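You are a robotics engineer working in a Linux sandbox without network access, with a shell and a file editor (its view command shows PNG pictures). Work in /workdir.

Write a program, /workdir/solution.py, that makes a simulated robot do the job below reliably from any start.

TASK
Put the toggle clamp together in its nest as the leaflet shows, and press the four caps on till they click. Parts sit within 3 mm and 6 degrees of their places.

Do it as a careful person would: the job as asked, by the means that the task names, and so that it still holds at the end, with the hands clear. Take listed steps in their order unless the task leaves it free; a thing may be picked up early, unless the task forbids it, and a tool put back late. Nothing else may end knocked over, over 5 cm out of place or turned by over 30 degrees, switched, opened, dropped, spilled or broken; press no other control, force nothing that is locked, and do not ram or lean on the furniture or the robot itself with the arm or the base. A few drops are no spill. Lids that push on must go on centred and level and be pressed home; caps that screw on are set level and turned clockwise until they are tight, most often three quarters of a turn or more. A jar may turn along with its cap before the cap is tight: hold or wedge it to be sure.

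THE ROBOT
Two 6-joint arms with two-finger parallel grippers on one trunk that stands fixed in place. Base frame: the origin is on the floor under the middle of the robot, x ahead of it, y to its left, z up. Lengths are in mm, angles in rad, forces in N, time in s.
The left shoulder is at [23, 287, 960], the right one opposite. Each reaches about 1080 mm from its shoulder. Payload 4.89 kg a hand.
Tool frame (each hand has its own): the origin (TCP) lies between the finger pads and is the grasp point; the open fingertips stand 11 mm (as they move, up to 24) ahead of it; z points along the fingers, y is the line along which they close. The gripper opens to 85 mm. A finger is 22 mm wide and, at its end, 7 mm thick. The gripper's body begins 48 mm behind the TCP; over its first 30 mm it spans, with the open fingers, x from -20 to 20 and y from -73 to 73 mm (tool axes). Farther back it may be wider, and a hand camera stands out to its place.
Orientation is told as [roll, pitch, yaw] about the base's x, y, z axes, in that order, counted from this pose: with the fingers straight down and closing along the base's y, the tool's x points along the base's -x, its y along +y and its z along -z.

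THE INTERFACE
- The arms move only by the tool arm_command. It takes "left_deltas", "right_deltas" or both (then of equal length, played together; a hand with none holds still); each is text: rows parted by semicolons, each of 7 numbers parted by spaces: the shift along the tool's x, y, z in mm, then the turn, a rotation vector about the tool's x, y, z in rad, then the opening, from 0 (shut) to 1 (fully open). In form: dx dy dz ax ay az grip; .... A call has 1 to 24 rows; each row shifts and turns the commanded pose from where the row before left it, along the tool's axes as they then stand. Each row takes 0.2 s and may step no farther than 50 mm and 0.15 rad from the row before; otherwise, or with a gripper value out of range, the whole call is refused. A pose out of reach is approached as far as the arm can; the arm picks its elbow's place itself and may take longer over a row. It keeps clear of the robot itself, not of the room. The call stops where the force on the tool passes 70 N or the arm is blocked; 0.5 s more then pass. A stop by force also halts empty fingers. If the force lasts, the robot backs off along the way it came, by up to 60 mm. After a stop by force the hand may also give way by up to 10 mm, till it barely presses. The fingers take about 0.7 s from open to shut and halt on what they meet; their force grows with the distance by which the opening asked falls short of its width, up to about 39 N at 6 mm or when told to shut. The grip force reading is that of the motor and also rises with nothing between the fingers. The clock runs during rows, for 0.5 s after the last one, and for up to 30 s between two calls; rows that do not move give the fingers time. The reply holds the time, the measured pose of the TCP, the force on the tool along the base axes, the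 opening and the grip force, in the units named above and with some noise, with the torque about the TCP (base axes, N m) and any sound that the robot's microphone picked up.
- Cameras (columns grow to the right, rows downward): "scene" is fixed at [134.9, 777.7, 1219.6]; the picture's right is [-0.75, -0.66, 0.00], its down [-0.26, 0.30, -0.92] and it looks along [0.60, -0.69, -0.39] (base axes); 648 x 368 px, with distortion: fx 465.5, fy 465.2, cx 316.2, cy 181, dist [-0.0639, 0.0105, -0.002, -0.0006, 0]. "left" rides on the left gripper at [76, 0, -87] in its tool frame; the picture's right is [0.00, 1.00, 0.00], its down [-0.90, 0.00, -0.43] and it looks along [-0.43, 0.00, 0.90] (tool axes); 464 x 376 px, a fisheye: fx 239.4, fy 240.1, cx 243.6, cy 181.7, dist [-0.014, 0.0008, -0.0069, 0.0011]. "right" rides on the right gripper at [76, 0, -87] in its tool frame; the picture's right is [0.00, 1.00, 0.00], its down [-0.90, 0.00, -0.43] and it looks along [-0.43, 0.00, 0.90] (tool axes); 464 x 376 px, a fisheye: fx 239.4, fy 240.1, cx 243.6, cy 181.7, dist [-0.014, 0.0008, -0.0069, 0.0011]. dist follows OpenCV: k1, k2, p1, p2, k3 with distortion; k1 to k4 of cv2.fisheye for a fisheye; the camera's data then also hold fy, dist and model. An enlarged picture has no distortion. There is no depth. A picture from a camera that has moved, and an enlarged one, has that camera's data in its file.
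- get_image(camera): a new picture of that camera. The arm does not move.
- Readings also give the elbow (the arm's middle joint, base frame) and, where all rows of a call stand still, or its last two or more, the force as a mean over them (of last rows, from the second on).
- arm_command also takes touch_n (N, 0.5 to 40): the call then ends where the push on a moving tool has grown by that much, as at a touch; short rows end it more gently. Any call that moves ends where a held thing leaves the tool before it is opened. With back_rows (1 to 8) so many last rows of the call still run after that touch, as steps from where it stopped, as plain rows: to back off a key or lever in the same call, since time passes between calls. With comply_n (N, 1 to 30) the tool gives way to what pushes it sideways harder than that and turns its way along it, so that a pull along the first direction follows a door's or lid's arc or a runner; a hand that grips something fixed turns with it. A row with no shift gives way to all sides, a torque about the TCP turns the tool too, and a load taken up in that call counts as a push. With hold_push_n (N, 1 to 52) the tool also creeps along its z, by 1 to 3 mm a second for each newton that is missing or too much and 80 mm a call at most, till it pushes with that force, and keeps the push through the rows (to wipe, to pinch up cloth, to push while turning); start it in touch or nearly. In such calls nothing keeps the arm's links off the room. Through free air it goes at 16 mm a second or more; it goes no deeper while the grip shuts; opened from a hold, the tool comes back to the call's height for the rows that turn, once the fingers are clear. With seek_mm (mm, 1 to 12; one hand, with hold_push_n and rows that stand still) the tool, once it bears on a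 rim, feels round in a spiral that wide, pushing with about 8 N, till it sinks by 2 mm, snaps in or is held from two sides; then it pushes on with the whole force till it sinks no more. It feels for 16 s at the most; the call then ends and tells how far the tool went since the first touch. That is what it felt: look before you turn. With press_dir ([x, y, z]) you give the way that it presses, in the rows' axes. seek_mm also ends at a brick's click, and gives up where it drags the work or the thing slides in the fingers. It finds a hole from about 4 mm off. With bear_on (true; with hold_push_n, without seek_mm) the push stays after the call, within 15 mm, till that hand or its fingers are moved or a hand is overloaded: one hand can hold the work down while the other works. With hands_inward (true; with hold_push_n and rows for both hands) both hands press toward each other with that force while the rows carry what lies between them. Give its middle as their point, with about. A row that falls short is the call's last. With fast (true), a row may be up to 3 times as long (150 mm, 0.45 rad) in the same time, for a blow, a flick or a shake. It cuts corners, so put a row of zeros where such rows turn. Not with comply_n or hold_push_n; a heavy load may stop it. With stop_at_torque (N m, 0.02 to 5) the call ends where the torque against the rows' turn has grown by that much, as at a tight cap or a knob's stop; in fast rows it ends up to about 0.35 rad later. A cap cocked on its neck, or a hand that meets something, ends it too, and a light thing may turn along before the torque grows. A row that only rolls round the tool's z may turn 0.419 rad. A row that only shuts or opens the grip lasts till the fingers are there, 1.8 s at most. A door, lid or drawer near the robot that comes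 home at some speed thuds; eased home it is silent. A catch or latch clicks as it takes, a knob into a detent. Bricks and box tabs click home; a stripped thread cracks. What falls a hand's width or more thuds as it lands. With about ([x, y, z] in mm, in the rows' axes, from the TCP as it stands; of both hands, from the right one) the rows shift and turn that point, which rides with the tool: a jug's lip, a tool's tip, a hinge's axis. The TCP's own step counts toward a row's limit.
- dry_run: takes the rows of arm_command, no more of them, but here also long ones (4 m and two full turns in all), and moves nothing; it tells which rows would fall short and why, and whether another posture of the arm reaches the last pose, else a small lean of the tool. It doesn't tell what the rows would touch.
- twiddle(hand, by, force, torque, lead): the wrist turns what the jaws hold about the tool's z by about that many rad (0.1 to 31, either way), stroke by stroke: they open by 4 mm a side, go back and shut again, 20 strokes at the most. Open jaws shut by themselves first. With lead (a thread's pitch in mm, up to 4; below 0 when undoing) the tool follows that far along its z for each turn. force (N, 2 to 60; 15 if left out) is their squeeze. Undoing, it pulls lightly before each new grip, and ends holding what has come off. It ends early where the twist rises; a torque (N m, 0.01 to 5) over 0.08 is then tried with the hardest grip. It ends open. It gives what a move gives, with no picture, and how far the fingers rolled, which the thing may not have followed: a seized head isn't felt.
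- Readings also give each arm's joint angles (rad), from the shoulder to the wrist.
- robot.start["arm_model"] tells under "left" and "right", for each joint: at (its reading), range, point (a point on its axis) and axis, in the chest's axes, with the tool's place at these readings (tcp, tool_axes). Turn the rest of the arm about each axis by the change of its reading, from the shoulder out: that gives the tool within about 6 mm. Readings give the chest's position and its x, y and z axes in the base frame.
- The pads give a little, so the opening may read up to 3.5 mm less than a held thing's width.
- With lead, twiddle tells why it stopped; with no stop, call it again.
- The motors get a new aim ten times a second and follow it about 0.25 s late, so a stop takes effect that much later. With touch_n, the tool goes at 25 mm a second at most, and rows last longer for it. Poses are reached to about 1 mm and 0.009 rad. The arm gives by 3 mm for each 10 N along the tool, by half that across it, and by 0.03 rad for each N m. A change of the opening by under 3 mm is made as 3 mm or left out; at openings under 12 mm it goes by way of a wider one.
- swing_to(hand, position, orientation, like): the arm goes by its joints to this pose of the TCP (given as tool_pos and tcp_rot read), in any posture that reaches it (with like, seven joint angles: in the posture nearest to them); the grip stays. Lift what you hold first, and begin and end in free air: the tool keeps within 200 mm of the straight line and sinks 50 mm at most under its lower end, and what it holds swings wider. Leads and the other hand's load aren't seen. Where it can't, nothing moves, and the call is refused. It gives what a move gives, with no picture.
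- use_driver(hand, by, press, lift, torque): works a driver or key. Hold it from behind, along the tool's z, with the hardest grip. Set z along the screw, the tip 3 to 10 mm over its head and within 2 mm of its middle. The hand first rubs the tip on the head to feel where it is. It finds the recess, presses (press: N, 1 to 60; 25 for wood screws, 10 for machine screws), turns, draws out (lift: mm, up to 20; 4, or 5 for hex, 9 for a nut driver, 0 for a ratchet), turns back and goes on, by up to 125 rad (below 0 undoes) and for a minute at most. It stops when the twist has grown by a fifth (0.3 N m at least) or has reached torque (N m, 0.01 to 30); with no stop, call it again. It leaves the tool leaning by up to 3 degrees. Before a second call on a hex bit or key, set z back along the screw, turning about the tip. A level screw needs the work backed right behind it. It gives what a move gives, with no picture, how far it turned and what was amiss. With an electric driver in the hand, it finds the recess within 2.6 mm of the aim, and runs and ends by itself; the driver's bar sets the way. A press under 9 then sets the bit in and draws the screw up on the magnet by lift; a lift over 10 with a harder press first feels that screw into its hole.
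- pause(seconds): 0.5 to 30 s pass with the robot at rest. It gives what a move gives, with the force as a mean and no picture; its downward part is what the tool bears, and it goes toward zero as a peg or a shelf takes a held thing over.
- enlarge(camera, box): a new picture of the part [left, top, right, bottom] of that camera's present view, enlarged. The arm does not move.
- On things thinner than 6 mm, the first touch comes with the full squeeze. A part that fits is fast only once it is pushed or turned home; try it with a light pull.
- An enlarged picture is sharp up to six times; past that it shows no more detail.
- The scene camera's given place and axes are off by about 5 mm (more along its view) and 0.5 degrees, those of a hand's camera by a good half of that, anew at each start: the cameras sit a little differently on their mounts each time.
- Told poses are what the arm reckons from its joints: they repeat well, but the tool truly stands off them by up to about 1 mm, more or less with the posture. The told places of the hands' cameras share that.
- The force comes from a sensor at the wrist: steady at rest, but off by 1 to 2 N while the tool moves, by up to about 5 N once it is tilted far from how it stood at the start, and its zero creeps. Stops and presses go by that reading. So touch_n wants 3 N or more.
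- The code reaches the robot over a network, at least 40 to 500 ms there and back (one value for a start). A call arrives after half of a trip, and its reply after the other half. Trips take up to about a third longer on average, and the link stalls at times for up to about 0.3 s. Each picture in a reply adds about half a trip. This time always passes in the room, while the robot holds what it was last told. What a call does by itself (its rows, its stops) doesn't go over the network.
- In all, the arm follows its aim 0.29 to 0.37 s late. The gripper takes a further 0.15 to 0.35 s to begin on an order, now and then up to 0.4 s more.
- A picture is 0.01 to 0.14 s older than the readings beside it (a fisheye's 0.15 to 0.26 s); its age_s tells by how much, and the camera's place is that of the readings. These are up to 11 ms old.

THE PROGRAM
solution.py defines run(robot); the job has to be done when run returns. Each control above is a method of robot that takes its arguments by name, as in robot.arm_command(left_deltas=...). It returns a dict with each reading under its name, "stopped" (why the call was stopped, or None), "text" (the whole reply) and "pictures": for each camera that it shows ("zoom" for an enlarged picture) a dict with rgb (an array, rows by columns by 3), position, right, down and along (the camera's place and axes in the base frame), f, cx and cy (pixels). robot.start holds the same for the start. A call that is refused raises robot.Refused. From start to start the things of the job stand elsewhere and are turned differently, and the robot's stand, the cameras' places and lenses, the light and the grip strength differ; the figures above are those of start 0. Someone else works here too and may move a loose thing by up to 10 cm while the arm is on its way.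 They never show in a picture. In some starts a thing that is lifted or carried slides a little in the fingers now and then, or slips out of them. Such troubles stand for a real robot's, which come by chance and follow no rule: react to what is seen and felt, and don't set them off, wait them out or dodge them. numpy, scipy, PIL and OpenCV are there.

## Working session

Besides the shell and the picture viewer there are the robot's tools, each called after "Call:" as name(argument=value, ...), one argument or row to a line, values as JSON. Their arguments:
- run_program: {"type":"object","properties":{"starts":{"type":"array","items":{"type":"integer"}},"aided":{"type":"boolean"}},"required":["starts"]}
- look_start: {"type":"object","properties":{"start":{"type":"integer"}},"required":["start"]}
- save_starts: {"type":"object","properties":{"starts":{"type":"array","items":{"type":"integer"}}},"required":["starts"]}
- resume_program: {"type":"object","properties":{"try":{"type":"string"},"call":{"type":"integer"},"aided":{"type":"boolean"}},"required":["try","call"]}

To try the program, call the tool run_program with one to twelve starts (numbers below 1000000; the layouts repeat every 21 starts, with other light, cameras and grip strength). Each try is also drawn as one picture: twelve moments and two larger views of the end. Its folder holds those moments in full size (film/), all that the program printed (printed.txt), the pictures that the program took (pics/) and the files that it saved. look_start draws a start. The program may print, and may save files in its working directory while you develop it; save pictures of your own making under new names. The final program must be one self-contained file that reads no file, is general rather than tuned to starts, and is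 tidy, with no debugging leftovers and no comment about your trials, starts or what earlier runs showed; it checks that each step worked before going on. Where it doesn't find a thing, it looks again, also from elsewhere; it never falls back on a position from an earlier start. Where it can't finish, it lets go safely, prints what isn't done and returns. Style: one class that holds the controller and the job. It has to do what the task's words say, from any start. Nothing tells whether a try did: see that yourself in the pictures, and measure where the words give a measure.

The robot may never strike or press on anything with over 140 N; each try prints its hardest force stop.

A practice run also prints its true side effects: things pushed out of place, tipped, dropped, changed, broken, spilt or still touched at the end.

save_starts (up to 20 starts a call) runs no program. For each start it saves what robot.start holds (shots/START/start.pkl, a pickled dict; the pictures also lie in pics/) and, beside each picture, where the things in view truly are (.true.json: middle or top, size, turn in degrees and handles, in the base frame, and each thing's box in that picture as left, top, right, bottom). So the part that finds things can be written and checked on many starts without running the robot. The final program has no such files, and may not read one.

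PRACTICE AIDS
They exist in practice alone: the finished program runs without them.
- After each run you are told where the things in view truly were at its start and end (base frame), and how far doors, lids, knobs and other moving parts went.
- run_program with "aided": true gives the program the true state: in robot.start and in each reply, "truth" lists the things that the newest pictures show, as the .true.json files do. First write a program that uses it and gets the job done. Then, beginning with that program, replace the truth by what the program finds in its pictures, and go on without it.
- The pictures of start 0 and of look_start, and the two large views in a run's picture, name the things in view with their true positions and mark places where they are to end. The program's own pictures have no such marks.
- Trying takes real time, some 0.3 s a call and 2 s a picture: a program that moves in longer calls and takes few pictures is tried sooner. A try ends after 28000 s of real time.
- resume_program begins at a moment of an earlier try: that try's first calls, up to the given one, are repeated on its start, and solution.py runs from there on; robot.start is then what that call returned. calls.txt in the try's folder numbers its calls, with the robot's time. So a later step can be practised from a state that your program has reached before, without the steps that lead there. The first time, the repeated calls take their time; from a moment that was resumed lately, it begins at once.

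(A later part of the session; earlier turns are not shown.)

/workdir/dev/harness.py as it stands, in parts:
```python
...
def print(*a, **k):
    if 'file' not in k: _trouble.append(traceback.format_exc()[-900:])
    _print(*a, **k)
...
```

Call:
run_program(
  starts=[123,125,105,106,107,109,110,111,112,113],
  aided=true,
)

```text
start 123: the program ran to its end; ended at 1019 s after 451 calls; force stops 0; side effects: none; picture: runs/016_start123/film.png
truly, at the start (base frame, mm): pivot pin middle [614.0, -405.0, 758.0], turned -151.0 degrees; pivot pin middle [881.0, -179.0, 758.0], turned 137.0 degrees; pivot pin middle [838.0, 76.0, 766.0], turned 110.0 degrees; pivot pin middle [948.0, -105.0, 758.0], turned 96.0 degrees; lower base cheek middle [816.0, 492.0, 758.0], turned -161.0 degrees; toggle link middle [913.0, -367.0, 760.0], turned -98.0 degrees; bronze bush middle [686.0, -158.0, 746.0], turned -67.0 degrees; upper base cheek middle [867.0, 315.0, 773.0], turned -83.0 degrees; toggle link middle [905.0, -418.0, 760.0], turned -98.0 degrees; bronze bush middle [713.0, -219.0, 746.0], turned -86.0 degrees; clamp arm middle [656.0, 115.0, 746.0], turned -155.0 degrees; clamp handle middle [662.0, -331.0, 749.0], turned -165.0 degrees; clamp spindle middle [642.0, 335.0, 748.0], turned 8.0 degrees; push cap middle [644.0, -151.0, 746.0], turned 1.0 degrees; push cap middle [696.0, 20.0, 746.0], turned -175.0 degrees; push cap middle [917.0, -296.0, 754.0], turned -103.0 degrees
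truly, at the end (base frame, mm): pivot pin middle [854.0, -30.0, 779.0], turned -130.0 degrees; pivot pin middle [788.0, 20.0, 779.0], turned 103.0 degrees; pivot pin middle [821.0, 21.0, 779.0], turned 101.0 degrees; lower base cheek middle [820.0, -5.0, 762.0], turned -90.0 degrees; toggle link middle [839.0, 20.0, 770.0], turned -91.0 degrees; bronze bush middle [788.0, 19.0, 778.0], turned -50.0 degrees; upper base cheek middle [819.0, -5.0, 794.0], turned -90.0 degrees; toggle link middle [839.0, 21.0, 786.0], turned -91.0 degrees; bronze bush middle [855.0, -30.0, 778.0], turned -69.0 degrees; clamp arm middle [855.0, -47.0, 778.0], turned -91.0 degrees; clamp handle middle [804.0, 81.0, 778.0], turned -89.0 degrees; clamp spindle middle [825.0, -111.0, 778.0], turned -89.0 degrees; push cap middle [856.0, 20.0, 795.0], turned 19.0 degrees; push cap middle [788.0, 20.0, 795.0], turned -165.0 degrees; push cap middle [854.0, -30.0, 795.0], turned -142.0 degrees; push cap middle [821.0, 21.0, 795.0], turned -171.0 degrees
The clamp is assembled and its four caps have clicked.

start 125: the program ran to its end; ended at 1255 s after 514 calls; force stops 0; side effects: none; picture: runs/016_start125/film.png
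truly, at the start (base frame, mm): pivot pin middle [788.0, -418.0, 766.0], turned -56.0 degrees; pivot pin middle [893.0, -325.0, 766.0], turned -34.0 degrees; pivot pin middle [890.0, -250.0, 758.0], turned 178.0 degrees; pivot pin middle [830.0, -246.0, 758.0], turned -111.0 degrees; lower base cheek middle [909.0, 376.0, 758.0], turned -100.0 degrees; toggle link middle [902.0, -418.0, 760.0], turned -91.0 degrees; bronze bush middle [839.0, -419.0, 754.0], turned 165.0 degrees; upper base cheek middle [888.0, 257.0, 773.0], turned -100.0 degrees; toggle link middle [900.0, -470.0, 760.0], turned -91.0 degrees; clamp arm middle [680.0, 84.0, 746.0], turned 48.0 degrees; clamp handle middle [705.0, -298.0, 749.0], turned 98.0 degrees; clamp spindle middle [774.0, 226.0, 748.0], turned 10.0 degrees; push cap middle [612.0, -301.0, 746.0], turned 174.0 degrees; push cap middle [903.0, -193.0, 748.0], turned 74.0 degrees; push cap middle [647.0, -51.0, 746.0], turned 79.0 degrees; push cap middle [793.0, -493.0, 754.0], turned -54.0 degrees
truly, at the end (base frame, mm): pivot pin middle [853.0, -80.0, 779.0], turned -34.0 degrees; pivot pin middle [856.0, -30.0, 779.0], turned -21.0 degrees; pivot pin middle [821.0, -29.0, 779.0], turned -170.0 degrees; pivot pin middle [788.0, -30.0, 779.0], turned -86.0 degrees; lower base cheek middle [818.0, -55.0, 763.0], turned -91.0 degrees; toggle link middle [839.0, -30.0, 770.0], turned -92.0 degrees; bronze bush middle [788.0, -30.0, 778.0], turned -178.0 degrees; upper base cheek middle [888.0, 257.0, 773.0], turned -100.0 degrees; toggle link middle [900.0, -470.0, 760.0], turned -91.0 degrees; bronze bush middle [853.0, -80.0, 778.0], turned 179.0 degrees; clamp arm middle [680.0, 84.0, 746.0], turned 48.0 degrees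; clamp handle middle [701.0, -297.0, 768.0], turned 81.0 degrees; clamp spindle middle [774.0, 226.0, 748.0], turned 10.0 degrees; push cap middle [612.0, -301.0, 746.0], turned 174.0 degrees; push cap middle [903.0, -193.0, 748.0], turned 74.0 degrees; push cap middle [647.0, -51.0, 746.0], turned 79.0 degrees
Trouble: no handle is to be seen.
Trouble: no handle is to be seen.
Trouble: no handle is to be seen.
Not done: fit the handle, fit the arm, fit the link, fit the upper cheek, fit the cap, fit the cap, fit the cap, fit the cap, fit the spindle.

start 105: the program ran to its end; ended at 1299 s after 527 calls; force stops 0; side effects: none; picture: runs/016_start105/film.png
truly, at the start (base frame, mm): pivot pin middle [855.0, -235.0, 766.0], turned -61.0 degrees; pivot pin middle [980.0, -284.0, 758.0], turned -113.0 degrees; pivot pin middle [818.0, -292.0, 766.0], turned -51.0 degrees; pivot pin middle [628.0, -10.0, 758.0], turned 136.0 degrees; lower base cheek middle [765.0, 451.0, 742.0], turned 77.0 degrees; toggle link middle [894.0, -340.0, 760.0], turned -91.0 degrees; bronze bush middle [612.0, -211.0, 746.0], turned 164.0 degrees; upper base cheek middle [915.0, 306.0, 773.0], turned -86.0 degrees; toggle link middle [893.0, -392.0, 760.0], turned -91.0 degrees; bronze bush middle [816.0, -354.0, 754.0], turned -177.0 degrees; clamp arm middle [685.0, 431.0, 746.0], turned 7.0 degrees; clamp handle middle [658.0, -457.0, 749.0], turned -110.0 degrees; clamp spindle middle [658.0, 247.0, 748.0], turned 17.0 degrees; push cap middle [693.0, -327.0, 746.0], turned 83.0 degrees; push cap middle [607.0, -55.0, 746.0], turned 178.0 degrees; push cap middle [629.0, -250.0, 746.0], turned -113.0 degrees
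truly, at the end (base frame, mm): pivot pin middle [821.0, 21.0, 779.0], turned -58.0 degrees; pivot pin middle [854.0, -30.0, 779.0], turned -107.0 degrees; pivot pin middle [856.0, 20.0, 779.0], turned -34.0 degrees; pivot pin middle [788.0, 20.0, 779.0], turned 131.0 degrees; lower base cheek middle [819.0, -5.0, 762.0], turned -90.0 degrees; toggle link middle [839.0, 21.0, 770.0], turned -92.0 degrees; bronze bush middle [789.0, 20.0, 778.0], turned 171.0 degrees; upper base cheek middle [819.0, -5.0, 794.0], turned -90.0 degrees; toggle link middle [839.0, 21.0, 786.0], turned -91.0 degrees; bronze bush middle [855.0, -30.0, 778.0], turned -156.0 degrees; clamp arm middle [855.0, -46.0, 778.0], turned -90.0 degrees; clamp handle middle [806.0, 82.0, 778.0], turned -91.0 degrees; clamp spindle middle [825.0, -109.0, 778.0], turned -90.0 degrees; push cap middle [854.0, -30.0, 795.0], turned -11.0 degrees; push cap middle [788.0, 20.0, 795.0], turned -157.0 degrees; push cap middle [856.0, 20.0, 795.0], turned -83.0 degrees
The clamp is assembled and its four caps have clicked.

start 106: the program ran to its end; ended at 1121 s after 439 calls; force stops 0; side effects: none; picture: runs/016_start106/film.png
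truly, at the start (base frame, mm): pivot pin middle [606.0, -95.0, 758.0], turned -101.0 degrees; pivot pin middle [627.0, -168.0, 758.0], turned 123.0 degrees; pivot pin middle [826.0, -80.0, 766.0], turned -98.0 degrees; pivot pin middle [843.0, -212.0, 766.0], turned 140.0 degrees; lower base cheek middle [909.0, 394.0, 757.0], turned 140.0 degrees; toggle link middle [881.0, -316.0, 760.0], turned -95.0 degrees; bronze bush middle [601.0, -52.0, 746.0], turned 27.0 degrees; upper base cheek middle [864.0, 254.0, 773.0], turned -97.0 degrees; toggle link middle [877.0, -368.0, 760.0], turned -95.0 degrees; bronze bush middle [826.0, -8.0, 754.0], turned -129.0 degrees; clamp arm middle [680.0, 119.0, 746.0], turned 94.0 degrees; clamp handle middle [689.0, -289.0, 749.0], turned -90.0 degrees; clamp spindle middle [705.0, 321.0, 748.0], turned -25.0 degrees; push cap middle [964.0, -32.0, 746.0], turned -5.0 degrees; push cap middle [699.0, -30.0, 746.0], turned -177.0 degrees; push cap middle [1003.0, -245.0, 746.0], turned -151.0 degrees
truly, at the end (base frame, mm): pivot pin middle [856.0, 20.0, 779.0], turned -85.0 degrees; pivot pin middle [854.0, -30.0, 779.0], turned 122.0 degrees; pivot pin middle [786.0, 18.0, 780.0], turned -89.0 degrees; pivot pin middle [821.0, 21.0, 779.0], turned 155.0 degrees; lower base cheek middle [806.0, 23.0, 766.0], turned -105.0 degrees; toggle link middle [881.0, -316.0, 760.0], turned -95.0 degrees; bronze bush middle [601.0, -52.0, 746.0], turned 27.0 degrees; upper base cheek middle [864.0, 254.0, 773.0], turned -97.0 degrees; toggle link middle [877.0, -368.0, 760.0], turned -95.0 degrees; bronze bush middle [638.0, 5.0, 746.0], turned -92.0 degrees; clamp arm middle [680.0, 119.0, 746.0], turned 94.0 degrees; clamp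 handle middle [689.0, -289.0, 749.0], turned -90.0 degrees; clamp spindle middle [705.0, 321.0, 748.0], turned -25.0 degrees; push cap middle [964.0, -32.0, 746.0], turned -5.0 degrees; push cap middle [699.0, -30.0, 746.0], turned -177.0 degrees; push cap middle [1003.0, -245.0, 746.0], turned -151.0 degrees
Trouble: no pin is to be seen.
Trouble: no pin is to be seen.
Trouble: no pin is to be seen.
Not done: fit the pin, fit the lower cheek, fit the link, fit the bush, fit the bush, fit the handle, fit the arm, fit the link, fit the upper cheek, fit the cap, fit the cap, fit the cap, fit the cap, fit the spindle.

start 107: the program ran to its end; ended at 1751 s after 673 calls; force stops 0; side effects: none; picture: runs/016_start107/film.png
truly, at the start (base frame, mm): pivot pin middle [932.0, -46.0, 758.0], turned -173.0 degrees; pivot pin middle [821.0, -440.0, 758.0], turned 91.0 degrees; pivot pin middle [660.0, -406.0, 758.0], turned -35.0 degrees; pivot pin middle [925.0, -103.0, 758.0], turned -76.0 degrees; lower base cheek middle [774.0, 300.0, 742.0], turned 4.0 degrees; toggle link middle [893.0, -328.0, 760.0], turned -90.0 degrees; bronze bush middle [743.0, -218.0, 747.0], turned 89.0 degrees; upper base cheek middle [890.0, 281.0, 773.0], turned -88.0 degrees; toggle link middle [893.0, -380.0, 760.0], turned -90.0 degrees; bronze bush middle [842.0, -170.0, 746.0], turned -70.0 degrees; clamp arm middle [610.0, 295.0, 746.0], turned 106.0 degrees; clamp handle middle [662.0, -19.0, 749.0], turned -158.0 degrees; clamp spindle middle [688.0, 359.0, 748.0], turned -6.0 degrees; push cap middle [659.0, -140.0, 746.0], turned 128.0 degrees; push cap middle [993.0, -283.0, 746.0], turned -101.0 degrees; push cap middle [701.0, -121.0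, 746.0], turned 75.0 degrees
truly, at the end (base frame, mm): pivot pin middle [854.0, -30.0, 779.0], turned 27.0 degrees; pivot pin middle [856.0, 20.0, 779.0], turned 151.0 degrees; pivot pin middle [788.0, 20.0, 779.0], turned -7.0 degrees; lower base cheek middle [819.0, -4.0, 762.0], turned -90.0 degrees; toggle link middle [838.0, 20.0, 770.0], turned -91.0 degrees; bronze bush middle [854.0, -30.0, 778.0], turned 37.0 degrees; upper base cheek middle [890.0, 281.0, 773.0], turned -88.0 degrees; toggle link middle [893.0, -379.0, 760.0], turned -90.0 degrees; bronze bush middle [788.0, 20.0, 778.0], turned -55.0 degrees; clamp arm middle [824.0, 1.0, 789.0], turned -78.0 degrees; clamp handle middle [805.0, 81.0, 778.0], turned -90.0 degrees; clamp spindle middle [688.0, 359.0, 748.0], turned -6.0 degrees; push cap middle [659.0, -140.0, 746.0], turned 128.0 degrees; push cap middle [993.0, -283.0, 746.0], turned -101.0 degrees; push cap middle [701.0, -121.0, 746.0], turned 75.0 degrees
Trouble: no arm is to be seen.
Trouble: no arm is to be seen.
Trouble: no arm is to be seen.
Not done: fit the arm, fit the link, fit the upper cheek, fit the cap, fit the cap, fit the cap, fit the cap, fit the spindle.

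start 109: the program ran to its end; ended at 1410 s after 577 calls; force stops 0; side effects: none; picture: runs/016_start109/film.png
truly, at the start (base frame, mm): pivot pin middle [854.0, -64.0, 766.0], turned -157.0 degrees; pivot pin middle [732.0, -61.0, 758.0], turned -157.0 degrees; pivot pin middle [1046.0, -437.0, 758.0], turned -10.0 degrees; pivot pin middle [864.0, -373.0, 766.0], turned 12.0 degrees; lower base cheek middle [827.0, 490.0, 758.0], turned 83.0 degrees; toggle link middle [943.0, -328.0, 760.0], turned -90.0 degrees; bronze bush middle [883.0, 43.0, 754.0], turned -12.0 degrees; upper base cheek middle [916.0, 328.0, 773.0], turned -79.0 degrees; toggle link middle [943.0, -380.0, 760.0], turned -90.0 degrees; bronze bush middle [742.0, -117.0, 746.0], turned -82.0 degrees; clamp arm middle [742.0, 91.0, 746.0], turned 76.0 degrees; clamp handle middle [752.0, -323.0, 749.0], turned -94.0 degrees; clamp spindle middle [782.0, 246.0, 748.0], turned 17.0 degrees; push cap middle [962.0, -18.0, 746.0], turned 87.0 degrees; push cap middle [976.0, -449.0, 746.0], turned 27.0 degrees; push cap middle [713.0, -167.0, 746.0], turned 56.0 degrees
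truly, at the end (base frame, mm): pivot pin middle [838.0, 20.0, 779.0], turned -148.0 degrees; pivot pin middle [871.0, 21.0, 779.0], turned -151.0 degrees; pivot pin middle [904.0, -30.0, 779.0], turned 24.0 degrees; pivot pin middle [906.0, 20.0, 779.0], turned 45.0 degrees; lower base cheek middle [869.0, -5.0, 762.0], turned -90.0 degrees; toggle link middle [889.0, 21.0, 770.0], turned -92.0 degrees; bronze bush middle [838.0, 20.0, 778.0], turned 61.0 degrees; upper base cheek middle [916.0, 328.0, 773.0], turned -79.0 degrees; toggle link middle [943.0, -380.0, 760.0], turned -90.0 degrees; bronze bush middle [905.0, -30.0, 778.0], turned -92.0 degrees; clamp arm middle [742.0, 91.0, 746.0], turned 76.0 degrees; clamp handle middle [870.0, -28.0, 781.0], turned -93.0 degrees; clamp spindle middle [782.0, 246.0, 748.0], turned 17.0 degrees; push cap middle [962.0, -18.0, 746.0], turned 87.0 degrees; push cap middle [976.0, -449.0, 746.0], turned 27.0 degrees; push cap middle [713.0, -167.0, 746.0], turned 56.0 degrees
Trouble: no handle is to be seen.
Trouble: no handle is to be seen.
Trouble: no handle is to be seen.
Not done: fit the handle, fit the arm, fit the link, fit the upper cheek, fit the cap, fit the cap, fit the cap, fit the cap, fit the spindle.

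start 110: the program ran to its end; ended at 1210 s after 572 calls; force stops 0; side effects: none; picture: runs/016_start110/film.png
truly, at the start (base frame, mm): pivot pin middle [508.0, -718.0, 758.0], turned -140.0 degrees; pivot pin middle [458.0, -582.0, 758.0], turned -117.0 degrees; pivot pin middle [237.0, -868.0, 758.0], turned -135.0 degrees; pivot pin middle [455.0, -427.0, 758.0], turned 20.0 degrees; lower base cheek middle [631.0, -371.0, 742.0], turned -176.0 degrees; toggle link middle [407.0, -830.0, 760.0], turned -128.0 degrees; bronze bush middle [562.0, -431.0, 746.0], turned -88.0 degrees; upper base cheek middle [854.0, -407.0, 773.0], turned -137.0 degrees; toggle link middle [375.0, -871.0, 760.0], turned -128.0 degrees; bronze bush middle [597.0, -535.0, 754.0], turned 10.0 degrees; clamp arm middle [904.0, -151.0, 746.0], turned 160.0 degrees; clamp handle middle [315.0, -588.0, 749.0], turned -151.0 degrees; clamp spindle middle [840.0, -256.0, 748.0], turned -39.0 degrees; push cap middle [510.0, -436.0, 746.0], turned -87.0 degrees; push cap middle [475.0, -491.0, 746.0], turned -165.0 degrees; push cap middle [491.0, -667.0, 746.0], turned -86.0 degrees
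truly, at the end (base frame, mm): pivot pin middle [655.0, -556.0, 779.0], turned -125.0 degrees; pivot pin middle [606.0, -508.0, 779.0], turned -101.0 degrees; pivot pin middle [631.0, -530.0, 779.0], turned 10.0 degrees; lower base cheek middle [611.0, -547.0, 762.0], turned -134.0 degrees; toggle link middle [643.0, -543.0, 770.0], turned -137.0 degrees; bronze bush middle [606.0, -508.0, 778.0], turned -101.0 degrees; upper base cheek middle [611.0, -547.0, 794.0], turned -134.0 degrees; toggle link middle [644.0, -543.0, 786.0], turned -136.0 degrees; bronze bush middle [619.0, -590.0, 778.0], turned 84.0 degrees; clamp arm middle [607.0, -602.0, 778.0], turned -135.0 degrees; clamp handle middle [660.0, -475.0, 778.0], turned -133.0 degrees; clamp spindle middle [595.0, -595.0, 787.0], turned -104.0 degrees; push cap middle [619.0, -590.0, 795.0], turned -106.0 degrees; push cap middle [606.0, -508.0, 795.0], turned -172.0 degrees; push cap middle [655.0, -556.0, 795.0], turned -61.0 degrees; push cap middle [631.0, -530.0, 795.0], turned 135.0 degrees
Trouble: there is no way to fit the spindle.
Trouble: there is no way to fit the spindle.
Trouble: there is no way to fit the spindle.
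Not done: fit the spindle.

start 111: the program ran to its end; ended at 1481 s after 574 calls; force stops 0; side effects: none; picture: runs/016_start111/film.png
truly, at the start (base frame, mm): pivot pin middle [684.0, -123.0, 758.0], turned -92.0 degrees; pivot pin middle [820.0, -174.0, 766.0], turned 57.0 degrees; pivot pin middle [604.0, -344.0, 758.0], turned -2.0 degrees; pivot pin middle [977.0, -560.0, 758.0], turned 40.0 degrees; lower base cheek middle [969.0, 325.0, 743.0], turned -147.0 degrees; toggle link middle [893.0, -428.0, 760.0], turned -90.0 degrees; bronze bush middle [979.0, -97.0, 746.0], turned 19.0 degrees; upper base cheek middle [897.0, 193.0, 773.0], turned -81.0 degrees; toggle link middle [893.0, -480.0, 760.0], turned -90.0 degrees; clamp arm middle [757.0, 199.0, 746.0], turned 116.0 degrees; clamp handle middle [692.0, -366.0, 749.0], turned -76.0 degrees; clamp spindle middle [659.0, 167.0, 748.0], turned -17.0 degrees; push cap middle [671.0, -200.0, 746.0], turned 82.0 degrees; push cap middle [604.0, -124.0, 746.0], turned -140.0 degrees; push cap middle [884.0, -536.0, 746.0], turned -4.0 degrees; push cap middle [612.0, -237.0, 746.0], turned 45.0 degrees
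truly, at the end (base frame, mm): pivot pin middle [821.0, -79.0, 779.0], turned -101.0 degrees; pivot pin middle [788.0, -80.0, 779.0], turned 57.0 degrees; pivot pin middle [856.0, -80.0, 779.0], turned 19.0 degrees; pivot pin middle [854.0, -130.0, 779.0], turned 101.0 degrees; lower base cheek middle [819.0, -105.0, 762.0], turned -90.0 degrees; toggle link middle [838.0, -80.0, 770.0], turned -92.0 degrees; bronze bush middle [854.0, -130.0, 778.0], turned 27.0 degrees; upper base cheek middle [897.0, 193.0, 773.0], turned -81.0 degrees; toggle link middle [893.0, -480.0, 760.0], turned -90.0 degrees; clamp arm middle [834.0, -116.0, 783.0], turned -106.0 degrees; clamp handle middle [805.0, -19.0, 778.0], turned -90.0 degrees; clamp spindle middle [659.0, 167.0, 748.0], turned -17.0 degrees; push cap middle [671.0, -200.0, 746.0], turned 82.0 degrees; push cap middle [604.0, -124.0, 746.0], turned -140.0 degrees; push cap middle [884.0, -536.0, 746.0], turned -4.0 degrees; push cap middle [612.0, -237.0, 746.0], turned 45.0 degrees
Trouble: no arm is to be seen.
Trouble: no arm is to be seen.
Trouble: no arm is to be seen.
Not done: fit the arm, fit the link, fit the upper cheek, fit the cap, fit the cap, fit the cap, fit the cap, fit the spindle.

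start 112: the program ran to its end; ended at 760 s after 340 calls; force stops 0; side effects: none; picture: runs/016_start112/film.png
truly, at the start (base frame, mm): pivot pin middle [677.0, -220.0, 758.0], turned 47.0 degrees; pivot pin middle [603.0, -28.0, 758.0], turned -28.0 degrees; pivot pin middle [708.0, -136.0, 758.0], turned 172.0 degrees; pivot pin middle [878.0, -323.0, 766.0], turned -165.0 degrees; lower base cheek middle [881.0, 404.0, 759.0], turned 129.0 degrees; toggle link middle [899.0, -360.0, 760.0], turned -87.0 degrees; bronze bush middle [806.0, -12.0, 754.0], turned 76.0 degrees; upper base cheek middle [893.0, 260.0, 773.0], turned -81.0 degrees; toggle link middle [902.0, -412.0, 760.0], turned -87.0 degrees; bronze bush middle [684.0, -1.0, 746.0], turned 125.0 degrees; clamp arm middle [751.0, 255.0, 746.0], turned 90.0 degrees; clamp handle middle [665.0, -391.0, 749.0], turned 83.0 degrees; clamp spindle middle [676.0, 149.0, 748.0], turned 24.0 degrees; push cap middle [1001.0, -411.0, 746.0], turned 122.0 degrees; push cap middle [670.0, -36.0, 746.0], turned -165.0 degrees; push cap middle [706.0, -562.0, 746.0], turned -3.0 degrees
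truly, at the end (base frame, mm): pivot pin middle [857.0, -28.0, 780.0], turned 50.0 degrees; pivot pin middle [821.0, -30.0, 780.0], turned -33.0 degrees; pivot pin middle [788.0, -30.0, 779.0], turned 172.0 degrees; pivot pin middle [854.0, -80.0, 779.0], turned -149.0 degrees; lower base cheek middle [818.0, -55.0, 763.0], turned -90.0 degrees; toggle link middle [880.0, -164.0, 750.0], turned -88.0 degrees; bronze bush middle [853.0, -80.0, 778.0], turned 134.0 degrees; upper base cheek middle [893.0, 260.0, 773.0], turned -81.0 degrees; toggle link middle [839.0, -29.0, 771.0], turned 91.0 degrees; bronze bush middle [788.0, -30.0, 778.0], turned 115.0 degrees; clamp arm middle [840.0, -29.0, 788.0], turned -54.0 degrees; clamp handle middle [804.0, 31.0, 778.0], turned -90.0 degrees; clamp spindle middle [676.0, 149.0, 748.0], turned 24.0 degrees; push cap middle [1001.0, -411.0, 746.0], turned 122.0 degrees; push cap middle [670.0, -36.0, 746.0], turned -165.0 degrees; push cap middle [947.0, -127.0, 746.0], turned 180.0 degrees
Trouble: there is no way to fit the arm.
Trouble: there is no way to fit the arm.
Trouble: there is no way to fit the arm.
Not done: fit the arm, fit the link, fit the upper cheek, fit the cap, fit the cap, fit the cap, fit the cap, fit the spindle.

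start 113: the program ran to its end; ended at 1538 s after 654 calls; force stops 0; side effects: none; picture: runs/016_start113/film.png
truly, at the start (base frame, mm): pivot pin middle [599.0, -275.0, 758.0], turned 16.0 degrees; pivot pin middle [840.0, -549.0, 758.0], turned 148.0 degrees; pivot pin middle [662.0, -296.0, 758.0], turned -152.0 degrees; pivot pin middle [600.0, -112.0, 758.0], turned 176.0 degrees; lower base cheek middle [680.0, 143.0, 742.0], turned -2.0 degrees; toggle link middle [874.0, -398.0, 760.0], turned -91.0 degrees; upper base cheek middle [883.0, 243.0, 773.0], turned -95.0 degrees; toggle link middle [873.0, -450.0, 760.0], turned -91.0 degrees; bronze bush middle [791.0, -371.0, 754.0], turned 135.0 degrees; clamp arm middle [779.0, 276.0, 746.0], turned -83.0 degrees; clamp handle middle [640.0, -437.0, 749.0], turned -91.0 degrees; clamp spindle middle [641.0, 273.0, 748.0], turned -19.0 degrees; push cap middle [692.0, -4.0, 746.0], turned -25.0 degrees; push cap middle [936.0, -218.0, 746.0], turned 104.0 degrees; push cap middle [692.0, -245.0, 746.0], turned -126.0 degrees; push cap middle [840.0, -97.0, 754.0], turned 139.0 degrees
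truly, at the end (base frame, mm): pivot pin middle [855.0, -30.0, 779.0], turned 32.0 degrees; pivot pin middle [854.0, -80.0, 779.0], turned -133.0 degrees; pivot pin middle [820.0, -29.0, 779.0], turned -146.0 degrees; pivot pin middle [788.0, -30.0, 779.0], turned -169.0 degrees; lower base cheek middle [819.0, -55.0, 763.0], turned -90.0 degrees; toggle link middle [872.0, -158.0, 750.0], turned -100.0 degrees; bronze bush middle [789.0, -30.0, 778.0], turned -171.0 degrees; upper base cheek middle [883.0, 247.0, 773.0], turned -100.0 degrees; toggle link middle [838.0, -29.0, 770.0], turned 88.0 degrees; bronze bush middle [797.0, -79.0, 778.0], turned 141.0 degrees; clamp arm middle [779.0, 276.0, 746.0], turned -83.0 degrees; clamp handle middle [640.0, -437.0, 749.0], turned -91.0 degrees; clamp spindle middle [641.0, 273.0, 748.0], turned -19.0 degrees; push cap middle [692.0, -4.0, 746.0], turned -25.0 degrees; push cap middle [936.0, -218.0, 746.0], turned 104.0 degrees; push cap middle [692.0, -245.0, 746.0], turned -126.0 degrees
Trouble: no bush is to be seen.
Trouble: no bush is to be seen.
Trouble: no bush is to be seen.
Not done: fit the bush, fit the handle, fit the arm, fit the link, fit the upper cheek, fit the cap, fit the cap, fit the cap, fit the cap, fit the spindle.
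```

```bash
cd /workdir; cat dev/lg; W=190 dev/lg 016_start125 | grep -v "STOCK - \[\] + \[\]" | tail -60
```

```text
#!/bin/bash
# compact log: dev/lg RUN [from to]
sed -E 's/(left|right) joints allow a turn[^]]*\]( \/ )?//; s/  */ /g; s/\[ /[/g; s/^\[([0-9]+) [0-9]+\]/\1/; s/the force on the tool changed by as much as was asked/TOUCH/g; s/ \]/]/g' /workdir/runs/$1/log.txt | grep -vE "REPLY \{[^}]*\} \| *$" | awk -v a=${2:-0} -v b=${3:-99999} '($1+0>=a && $1+0<=b) || $1 !~ /^[0-9]+$/' | cut -c1-${W:-260}
181 seated link [0.5 0.4 -0.5] [-0.1 -0.1 -0.1] 0.94
181 STEP bush [0. 0. 24.]
183 MOVE bush right final cost 1.1 fall 0 from [388. 52. 6.] tilts [0, 0]
186 pinpoint [0.4 0.1 0.3] [0. -0. 0.] 0.92 z 12.2
188 reached [-0.8 0.5 0.3]
190 picked 14.0
193 in hand [-0.8 0.5 -0.5] [0. -0. -0.] 1.0
195 inserted [0.3 0.2 -0.4] [0.6, 0.4, 0.3]
199 seated bush [0.5 -0.4 -0.3] [0.1 -0.1 -0.] 0.99
199 STEP bush [50. 66. 24.]
201 MOVE bush right final cost 3.3 fall 0 from [261. 304. -2.] tilts [45, 45]
204 pinpoint [-0. -0.1 0.3] [-0. -0. -0.] 0.98 z 4.3
206 reached [0.7 0.9 0.6]
208 picked 13.6
211 in hand [-0.3 0.6 -0.2] [-0. -0. 0.] 1.0
213 inserted [-0.2 0.4 -0.] [1.3, 0.1, 4.3]
217 seated bush [-0.3 -0.2 -0.5] [0.1 0.1 0.] 1.0
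217 STEP handle [0. 0. 24.]
219 MOVE handle right final cost 1.6 fall 0 from [268. -82. 1.] tilts [1, 0]
222 pinpoint [0.1 0. 0.1] [0.1 0.4 -0.] 0.96 z -5.4
224 reached [0.7 0.2 0.2]
226 REPLY {} | stopped in row 8 (right hand): the held thing left the tool; the commanded pose is now the measured one
226 LOST handle [207. -81. 108.] 0.0
226 PICK FAILED 0.0
228 pins [(True, 0, 0, 31, 0, 1.0), (True, -1, 33, 31, 0, 1.0), (True, 0, 68, 31, 0, 0.98), (True, 50, 66, 31, 0, 0.99)]
228 STEP handle [0. 0. 24.]
228 LOOK FOR {'handle': -1}
252 surveyed [('board', 369, 60, 1), ('arm', -114, -108, -3), ('link', 440, 114, 12), ('cap', 463, 7, 6), ('cap', 22, -141, -1), ('cap', 164, 115, 0), ('cap', 272, -175, -2), ('rest', -346, 
274 STOCK - [('upper cheek', -287, 101, 25)] + [('lower cheek', -287, 100, 11)]
274 surveyed [('board', 369, 61, 1), ('arm', -116, -108, -3), ('link', 440, 114, 12), ('cap', 463, 7, 6), ('cap', 21, -141, -1), ('cap', 163, 116, 0), ('cap', 271, -174, -1), ('rest', -347, 
279 STOCK - [('lower cheek', -287, 100, 11)] + [('upper cheek', -287, 101, 25)]
300 surveyed [('board', 368, 60, 1), ('arm', -114, -108, -3), ('link', 439, 114, 12), ('cap', 462, 7, 6), ('cap', 20, -141, -1), ('cap', 163, 116, 0), ('cap', 271, -175, -1), ('rest', -346, 
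300 TROUBLE ['Traceback (most recent call last):\n File "solution.py", line 1761, in attempt\n task()\n ~~~~^^\n File "solution.py", line 1725, in assemble\n mishaps = 0 if self.fit_part(nam
323 STOCK - [] + [('bush', 203, -77, -1)]
323 surveyed [('board', 368, 60, 1), ('arm', -114, -108, -2), ('link', 439, 114, 12), ('cap', 462, 6, 6), ('cap', 22, -141, -1), ('cap', 163, 114, 0), ('cap', 271, -175, -1), ('rest', -346, 
323 STEP handle [0. 0. 24.]
323 LOOK FOR {'bush': 1, 'handle': -1}
325 STOCK - [('bush', 203, -77, -1)] + []
351 surveyed [('board', 368, 60, 1), ('arm', -114, -108, -3), ('link', 440, 114, 12), ('cap', 463, 6, 6), ('cap', 22, -141, -1), ('cap', 163, 115, 0), ('cap', 272, -175, -1), ('rest', -346, 
373 STOCK - [('upper cheek', -287, 101, 26)] + [('lower cheek', -287, 100, 10), ('cap', 2, 53, 8)]
373 surveyed [('board', 369, 61, 1), ('arm', -115, -108, -2), ('link', 439, 114, 12), ('cap', 463, 7, 6), ('cap', 21, -141, -1), ('cap', 163, 116, 0), ('cap', 272, -175, -1), ('rest', -347, 
379 STOCK - [('cap', 2, 53, 8)] + []
385 STOCK - [('lower cheek', -287, 100, 10)] + [('upper cheek', -287, 101, 25)]
387 STOCK - [] + [('bush', -232, 103, -1)]
408 STOCK - [('bush', -232, 103, -1)] + [('bush', 203, -77, -1)]
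408 surveyed [('board', 368, 60, 1), ('arm', -114, -108, -2), ('link', 439, 114, 12), ('cap', 462, 7, 7), ('cap', 163, 116, 0), ('cap', 271, -175, -1), ('rest', -346, 111, 5), ('pin', 0, 0, 
410 STOCK - [('bush', 203, -77, -1)] + []
416 TROUBLE ['Traceback (most recent call last):\n File "solution.py", line 1761, in attempt\n task()\n ~~~~^^\n File "solution.py", line 1725, in assemble\n mishaps = 0 if self.fit_part(nam
437 STOCK - [] + [('bush', 203, -77, -1)]
437 surveyed [('board', 368, 60, 1), ('arm', -114, -108, -3), ('link', 439, 114, 12), ('cap', 462, 6, 7), ('cap', 163, 115, 0), ('cap', 271, -175, -1), ('rest', -346, 110, 5), ('pin', 0, 0, 
437 STEP handle [0. 0. 24.]
437 LOOK FOR {'bush': 1, 'handle': -1}
439 STOCK - [('bush', 203, -77, -1)] + []
465 surveyed [('board', 368, 60, 2), ('arm', -114, -108, -3), ('link', 440, 114, 12), ('cap', 463, 7, 7), ('cap', 163, 115, 0), ('cap', 272, -175, -1), ('rest', -347, 111, 4), ('pin', 0, 0, 
487 STOCK - [('upper cheek', -287, 101, 26)] + [('lower cheek', -287, 100, 10)]
487 surveyed [('board', 369, 60, 2), ('arm', -115, -108, -3), ('link', 440, 114, 12), ('cap', 463, 7, 7), ('cap', 163, 116, 0), ('cap', 271, -175, -1), ('rest', -347, 110, 5), ('pin', 0, 0, 
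492 STOCK - [('lower cheek', -287, 100, 10)] + [('upper cheek', -287, 101, 25)]
513 surveyed [('board', 368, 60, 1), ('arm', -114, -108, -2), ('link', 439, 114, 12), ('cap', 462, 7, 7), ('cap', 163, 116, 0), ('cap', 271, -175, -1), ('rest', -346, 110, 4), ('pin', 0, 0, 
513 TROUBLE ['Traceback (most recent call last):\n File "solution.py", line 1761, in attempt\n task()\n ~~~~^^\n File "solution.py", line 1725, in assemble\n mishaps = 0 if self.fit_part(nam
514 END
```

View /workdir/runs/016_start125/film.png

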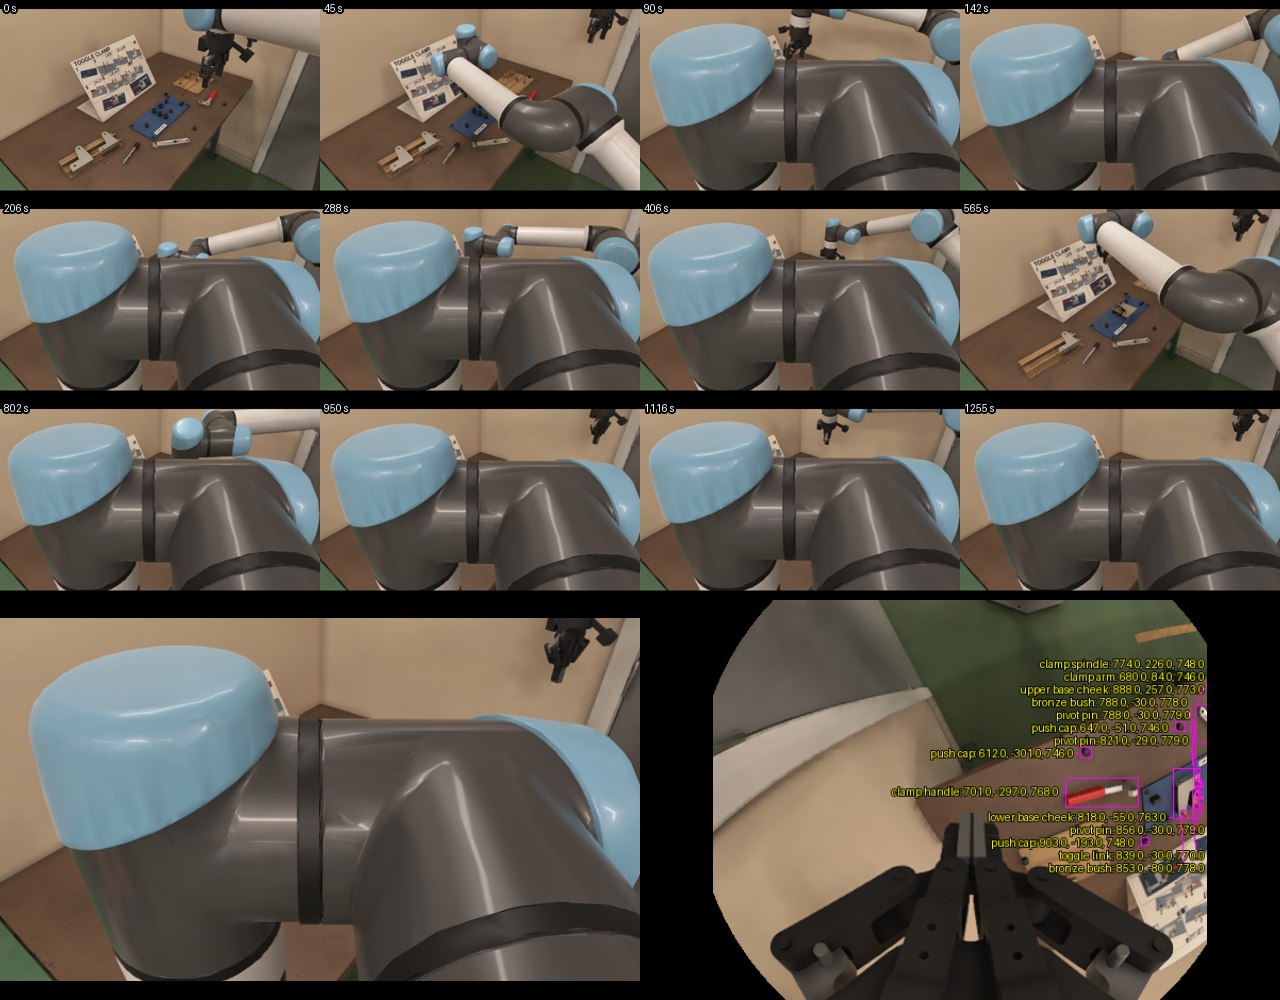

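```bash
cd /workdir && for r in runs/0*; do [ -f $r/log.txt ] && grep -HE "LOST|INJECTED|PLAN|left the tool" $r/log.txt | sed -E 's#runs/##; s#/log.txt:# #; s/  */ /g' | cut -c1-130; done | grep -v "left the tool" ; ls runs | cut -d_ -f1 | uniq -c | tr '\n' ' '
```

```text
009_start1 [209 117] REPLY {'touch_n': 4.0} | right joints allow a turn about the tool's z of: [2.618, -3.316] / stopped in row 5 
009_start5 [196 91] REPLY {} | right joints allow a turn about the tool's z of: [3.491, -2.443] / stopped in row 1 (right hand): t
012_start43 [283 122] LOST link [387. 88. 99.] 0.0
013_start79 [475 162] LOST spindle [-188. -161. 73.] 0.0
014_start102 [270 120] LOST link [437. 110. 109.] 0.0
014_start104 [177 175] LOST lower cheek [ 13. -2. 112.] 0.0
014_start84 [261 133] LOST handle [ 137. -133. 108.] 0.0
016_start105 [0 0] PLAN {4: 101.66245378214367, 7: 88.80517256032836, 15: 50.77429528668655} [{'name': 'pivot pin', 'centre': [855
016_start105 [148 525] INJECTED DROP lower cheek 102 0.0
016_start105 [148 525] LOST lower cheek [ 14. -3. 112.] 0.0
016_start105 [230 802] INJECTED DROP bush 89 0.0
016_start105 [230 802] LOST bush [ 50. 66. 109.] 0.0
016_start105 [339 1220] LOST upper cheek [-275. 82. 100.] 0.0
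016_start105 [475 1806] INJECTED DROP cap 51 0.0
016_start105 [475 1806] LOST cap [ 50. 65. 108.] 0.0
016_start106 [0 0] PLAN {4: 50.161098425128756, 6: 53.54030996532189, 15: 67.98034037993678} [{'name': 'pivot pin', 'centre': [606
016_start106 [168 582] INJECTED DROP lower cheek 50 0.0
016_start106 [168 582] LOST lower cheek [ 16. -2. 113.] 0.0
016_start107 [0 0] PLAN {4: 37.21268773307581, 9: 35.40575750828742, 11: 94.45009014601702} [{'name': 'pivot pin', 'centre': [932.
016_start107 [147 484] INJECTED DROP lower cheek 37 0.0
016_start107 [147 484] LOST lower cheek [ 18. -1. 109.] 0.0
016_start107 [402 1412] INJECTED DROP arm 35 0.0
016_start107 [402 1412] LOST arm [ 68. 66. 110.] 0.0
016_start109 [0 0] PLAN {4: 80.68688853233513, 8: 105.16481327292355, 14: 48.90214767891648} [{'name': 'pivot pin', 'centre': [854
016_start109 [162 540] INJECTED DROP lower cheek 81 0.0
016_start109 [162 540] LOST lower cheek [ 5. -22. 149.] 0.0
016_start109 [279 912] INJECTED DROP handle 105 0.0
016_start109 [279 912] LOST handle [ -0. 3. 108.] 0.0
016_start110 [0 0] PLAN {3: 129.3586640245612, 7: 113.71675895201692, 16: 28.135803869107136} [{'name': 'pivot pin', 'centre': [50
016_start110 [118 409] INJECTED DROP pin 129 0.0
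016_start110 [118 409] LOST pin [ 50. 63. 109.] 0.0
016_start110 [217 717] INJECTED DROP bush 114 0.0
016_start110 [217 717] LOST bush [ 50. 66. 109.] 0.0
016_start110 [421 1509] INJECTED DROP spindle 28 0.0
016_start110 [421 1509] LOST spindle [130. 28. 109.] 0.0
016_start111 [0 0] PLAN {4: 85.15794849467197, 9: 61.34271484077528, 12: 41.45821778326666} [{'name': 'pivot pin', 'centre': [684.
016_start111 [166 566] INJECTED DROP lower cheek 85 0.0
016_start111 [166 566] LOST lower cheek [ 19. -2. 110.] 0.0
016_start111 [284 989] INJECTED DROP arm 61 0.0
016_start111 [284 989] LOST arm [ 58. 66. 110.] 0.0
016_start112 [0 0] PLAN {5: 126.91938297372909, 9: 70.1348031960122, 16: 83.15551115672113} [{'name': 'pivot pin', 'centre': [677.
016_start112 [183 578] INJECTED DROP link 127 0.0
016_start112 [183 578] LOST link [ -1. 47. 108.] 0.0
016_start112 [283 911] INJECTED DROP arm 70 0.0
016_start112 [283 911] LOST arm [ 37. 44. 158.] 0.0
016_start113 [0 0] PLAN {5: 113.141767369363, 6: 29.860720754418892, 14: 118.16297750640508} [{'name': 'pivot pin', 'centre': [599
016_start113 [183 651] INJECTED DROP link 113 0.0
016_start113 [183 651] LOST link [ -0. 53. 108.] 0.0
016_start113 [235 813] INJECTED DROP bush 30 0.0
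016_start113 [235 813] LOST bush [ 0. -1. 108.] 0.0
016_start113 [388 1325] LOST bush [-215. 98. 99.] 0.0
016_start123 [0 0] PLAN {} [{'name': 'pivot pin', 'centre': [614.0, -405.0, 758.0], 'size': [13.0, 13.0, 37.0], 'yaw': -151.0, 'ti
016_start125 [0 0] PLAN {} [{'name': 'pivot pin', 'centre': [788.0, -418.0, 766.0], 'size': [13.0, 13.0, 37.0], 'yaw': -56.0, 'til
016_start125 [226 762] LOST handle [207. -81. 108.] 0.0
      1 002       1 003       1 004       1 005       1 006       3 007      12 008       3 009       3 010      12 011       8 012      10 013      10 014       1 015      10 016 
```

```bash
cd /workdir && for r in runs/01[0-6]*; do [ -f $r/log.txt ] && grep -H "in hand" $r/log.txt | sed -E 's#runs/##; s#/log.txt:# #; s/  */ /g' ; done | python -c "
import sys,re
for l in sys.stdin:
    m=re.findall(r'\[([^\]]*)\]',l)
    a=[float(x) for x in m[1].split()]; b=[float(x) for x in m[2].split()]
    if max(map(abs,a))>2.5 or max(map(abs,b))>4: print(l.strip())
"
```

```text
011_start21 [147 103] in hand [-1.1 -0. 1.7] [-0.8 -4.4 -0.8] 0.92
011_start21 [487 280] in hand [ 1.6 -0. -2.8] [ 0.2 -6.1 -0.1] 1.0
011_start23 [70 94] in hand [-0.8 0. 3.8] [ 0.2 -0.9 -0. ] 0.98
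011_start23 [107 97] in hand [-1.3 0.3 2.9] [ 0.2 -0.8 -0. ] 1.0
011_start23 [125 100] in hand [-1.7 0.5 2.6] [ 0.1 -0.9 -0.1] 0.96
011_start23 [311 167] in hand [-1.3 -0.6 9.9] [ 0.8 -1.3 0. ] 0.97
011_start27 [667 443] in hand [ 0. 0.3 -2.5] [ 0.5 -8.8 -0.1] 0.91
011_start37 [128 156] in hand [-1.8 -0.6 2.6] [-0.4 -0.5 0. ] 1.0
011_start37 [712 476] in hand [ 0. -0.4 -3. ] [ 0.3 -8.8 0.1] 0.84
011_start37 [741 483] in hand [ 0.1 -0. -2.1] [-0.7 -6.1 -0. ] 0.86
012_start46 [166 109] in hand [-2.6 -0.4 1.7] [ 0.1 -1.1 0.2] 0.99
013_start66 [358 152] in hand [-0.7 -0.5 2.8] [ 0.5 -3.1 0. ] 0.95
013_start80 [102 97] in hand [-4. -0.5 2.8] [ 1.1 -4.8 1.7] 0.96
013_start80 [158 103] in hand [-3.9 -0.7 3. ] [ 0.9 -5.1 1.7] 0.99
014_start102 [622 319] in hand [-1. 0.2 0.4] [ 0.3 4.1 -0. ] 0.96
014_start102 [1071 848] in hand [-0.3 0.1 0.3] [ 0.1 4.1 -0. ] 1.0
014_start102 [1159 960] in hand [-0.5 -0.1 0.6] [ 0.1 4.4 -0. ] 0.97
014_start102 [1334 1176] in hand [-0.7 0.2 0.1] [-0. 5.8 -0. ] 0.93
014_start104 [476 399] in hand [-0.9 -0.2 1.2] [ 0.2 -9.5 0. ] 0.94
014_start104 [739 556] in hand [ 1.2 0.2 11.9] [ -1. -15.1 0.5] 0.74
014_start104 [890 731] in hand [5.7 1.4 2.2] [ 0.2 -11.7 0.8] 0.65
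014_start104 [1223 1448] in hand [-1.4 0.3 3.5] [ -0.2 -13.3 0.3] 0.86
014_start104 [1273 1474] in hand [-0.9 -0.1 -3.5] [-0.1 -6.7 0.3] 0.79
014_start104 [1695 3275] in hand [ 2.3 0.1 -3. ] [0.1 0.3 0.1] 0.84
014_start84 [396 168] in hand [ 0.7 0.2 -1.7] [-0.1 -5.3 -0.5] 0.86
014_start85 [310 136] in hand [-0.8 -0.2 3. ] [ 0.4 -4. 0. ] 0.96
014_start88 [164 109] in hand [-2.6 0.4 2.1] [ 0.4 -2.6 -0.3] 0.82
014_start88 [305 139] in hand [-1.9 0. 3.5] [ 0.6 -3. -0.2] 0.97
014_start89 [343 140] in hand [ 0.4 0. -0.1] [ 0.1 -9.9 0. ] 0.95
014_start89 [364 143] in hand [-0.3 0.3 -0.4] [-0.2 -6.3 -0. ] 0.91
015_start104 [254 51] in hand [5.1 1. 3.6] [-0.6 3.1 -0.1] 0.84
016_start112 [163 524] in hand [-1.2 0.6 3.2] [ 0.6 -0.7 -0.7] 0.93
016_start123 [251 792] in hand [-1.7 -0.1 3.3] [-0.2 -4.3 -0.1] 0.95
016_start123 [294 968] in hand [-1.1 -0.3 4.5] [ 0.4 -3.6 0.2] 0.96
```

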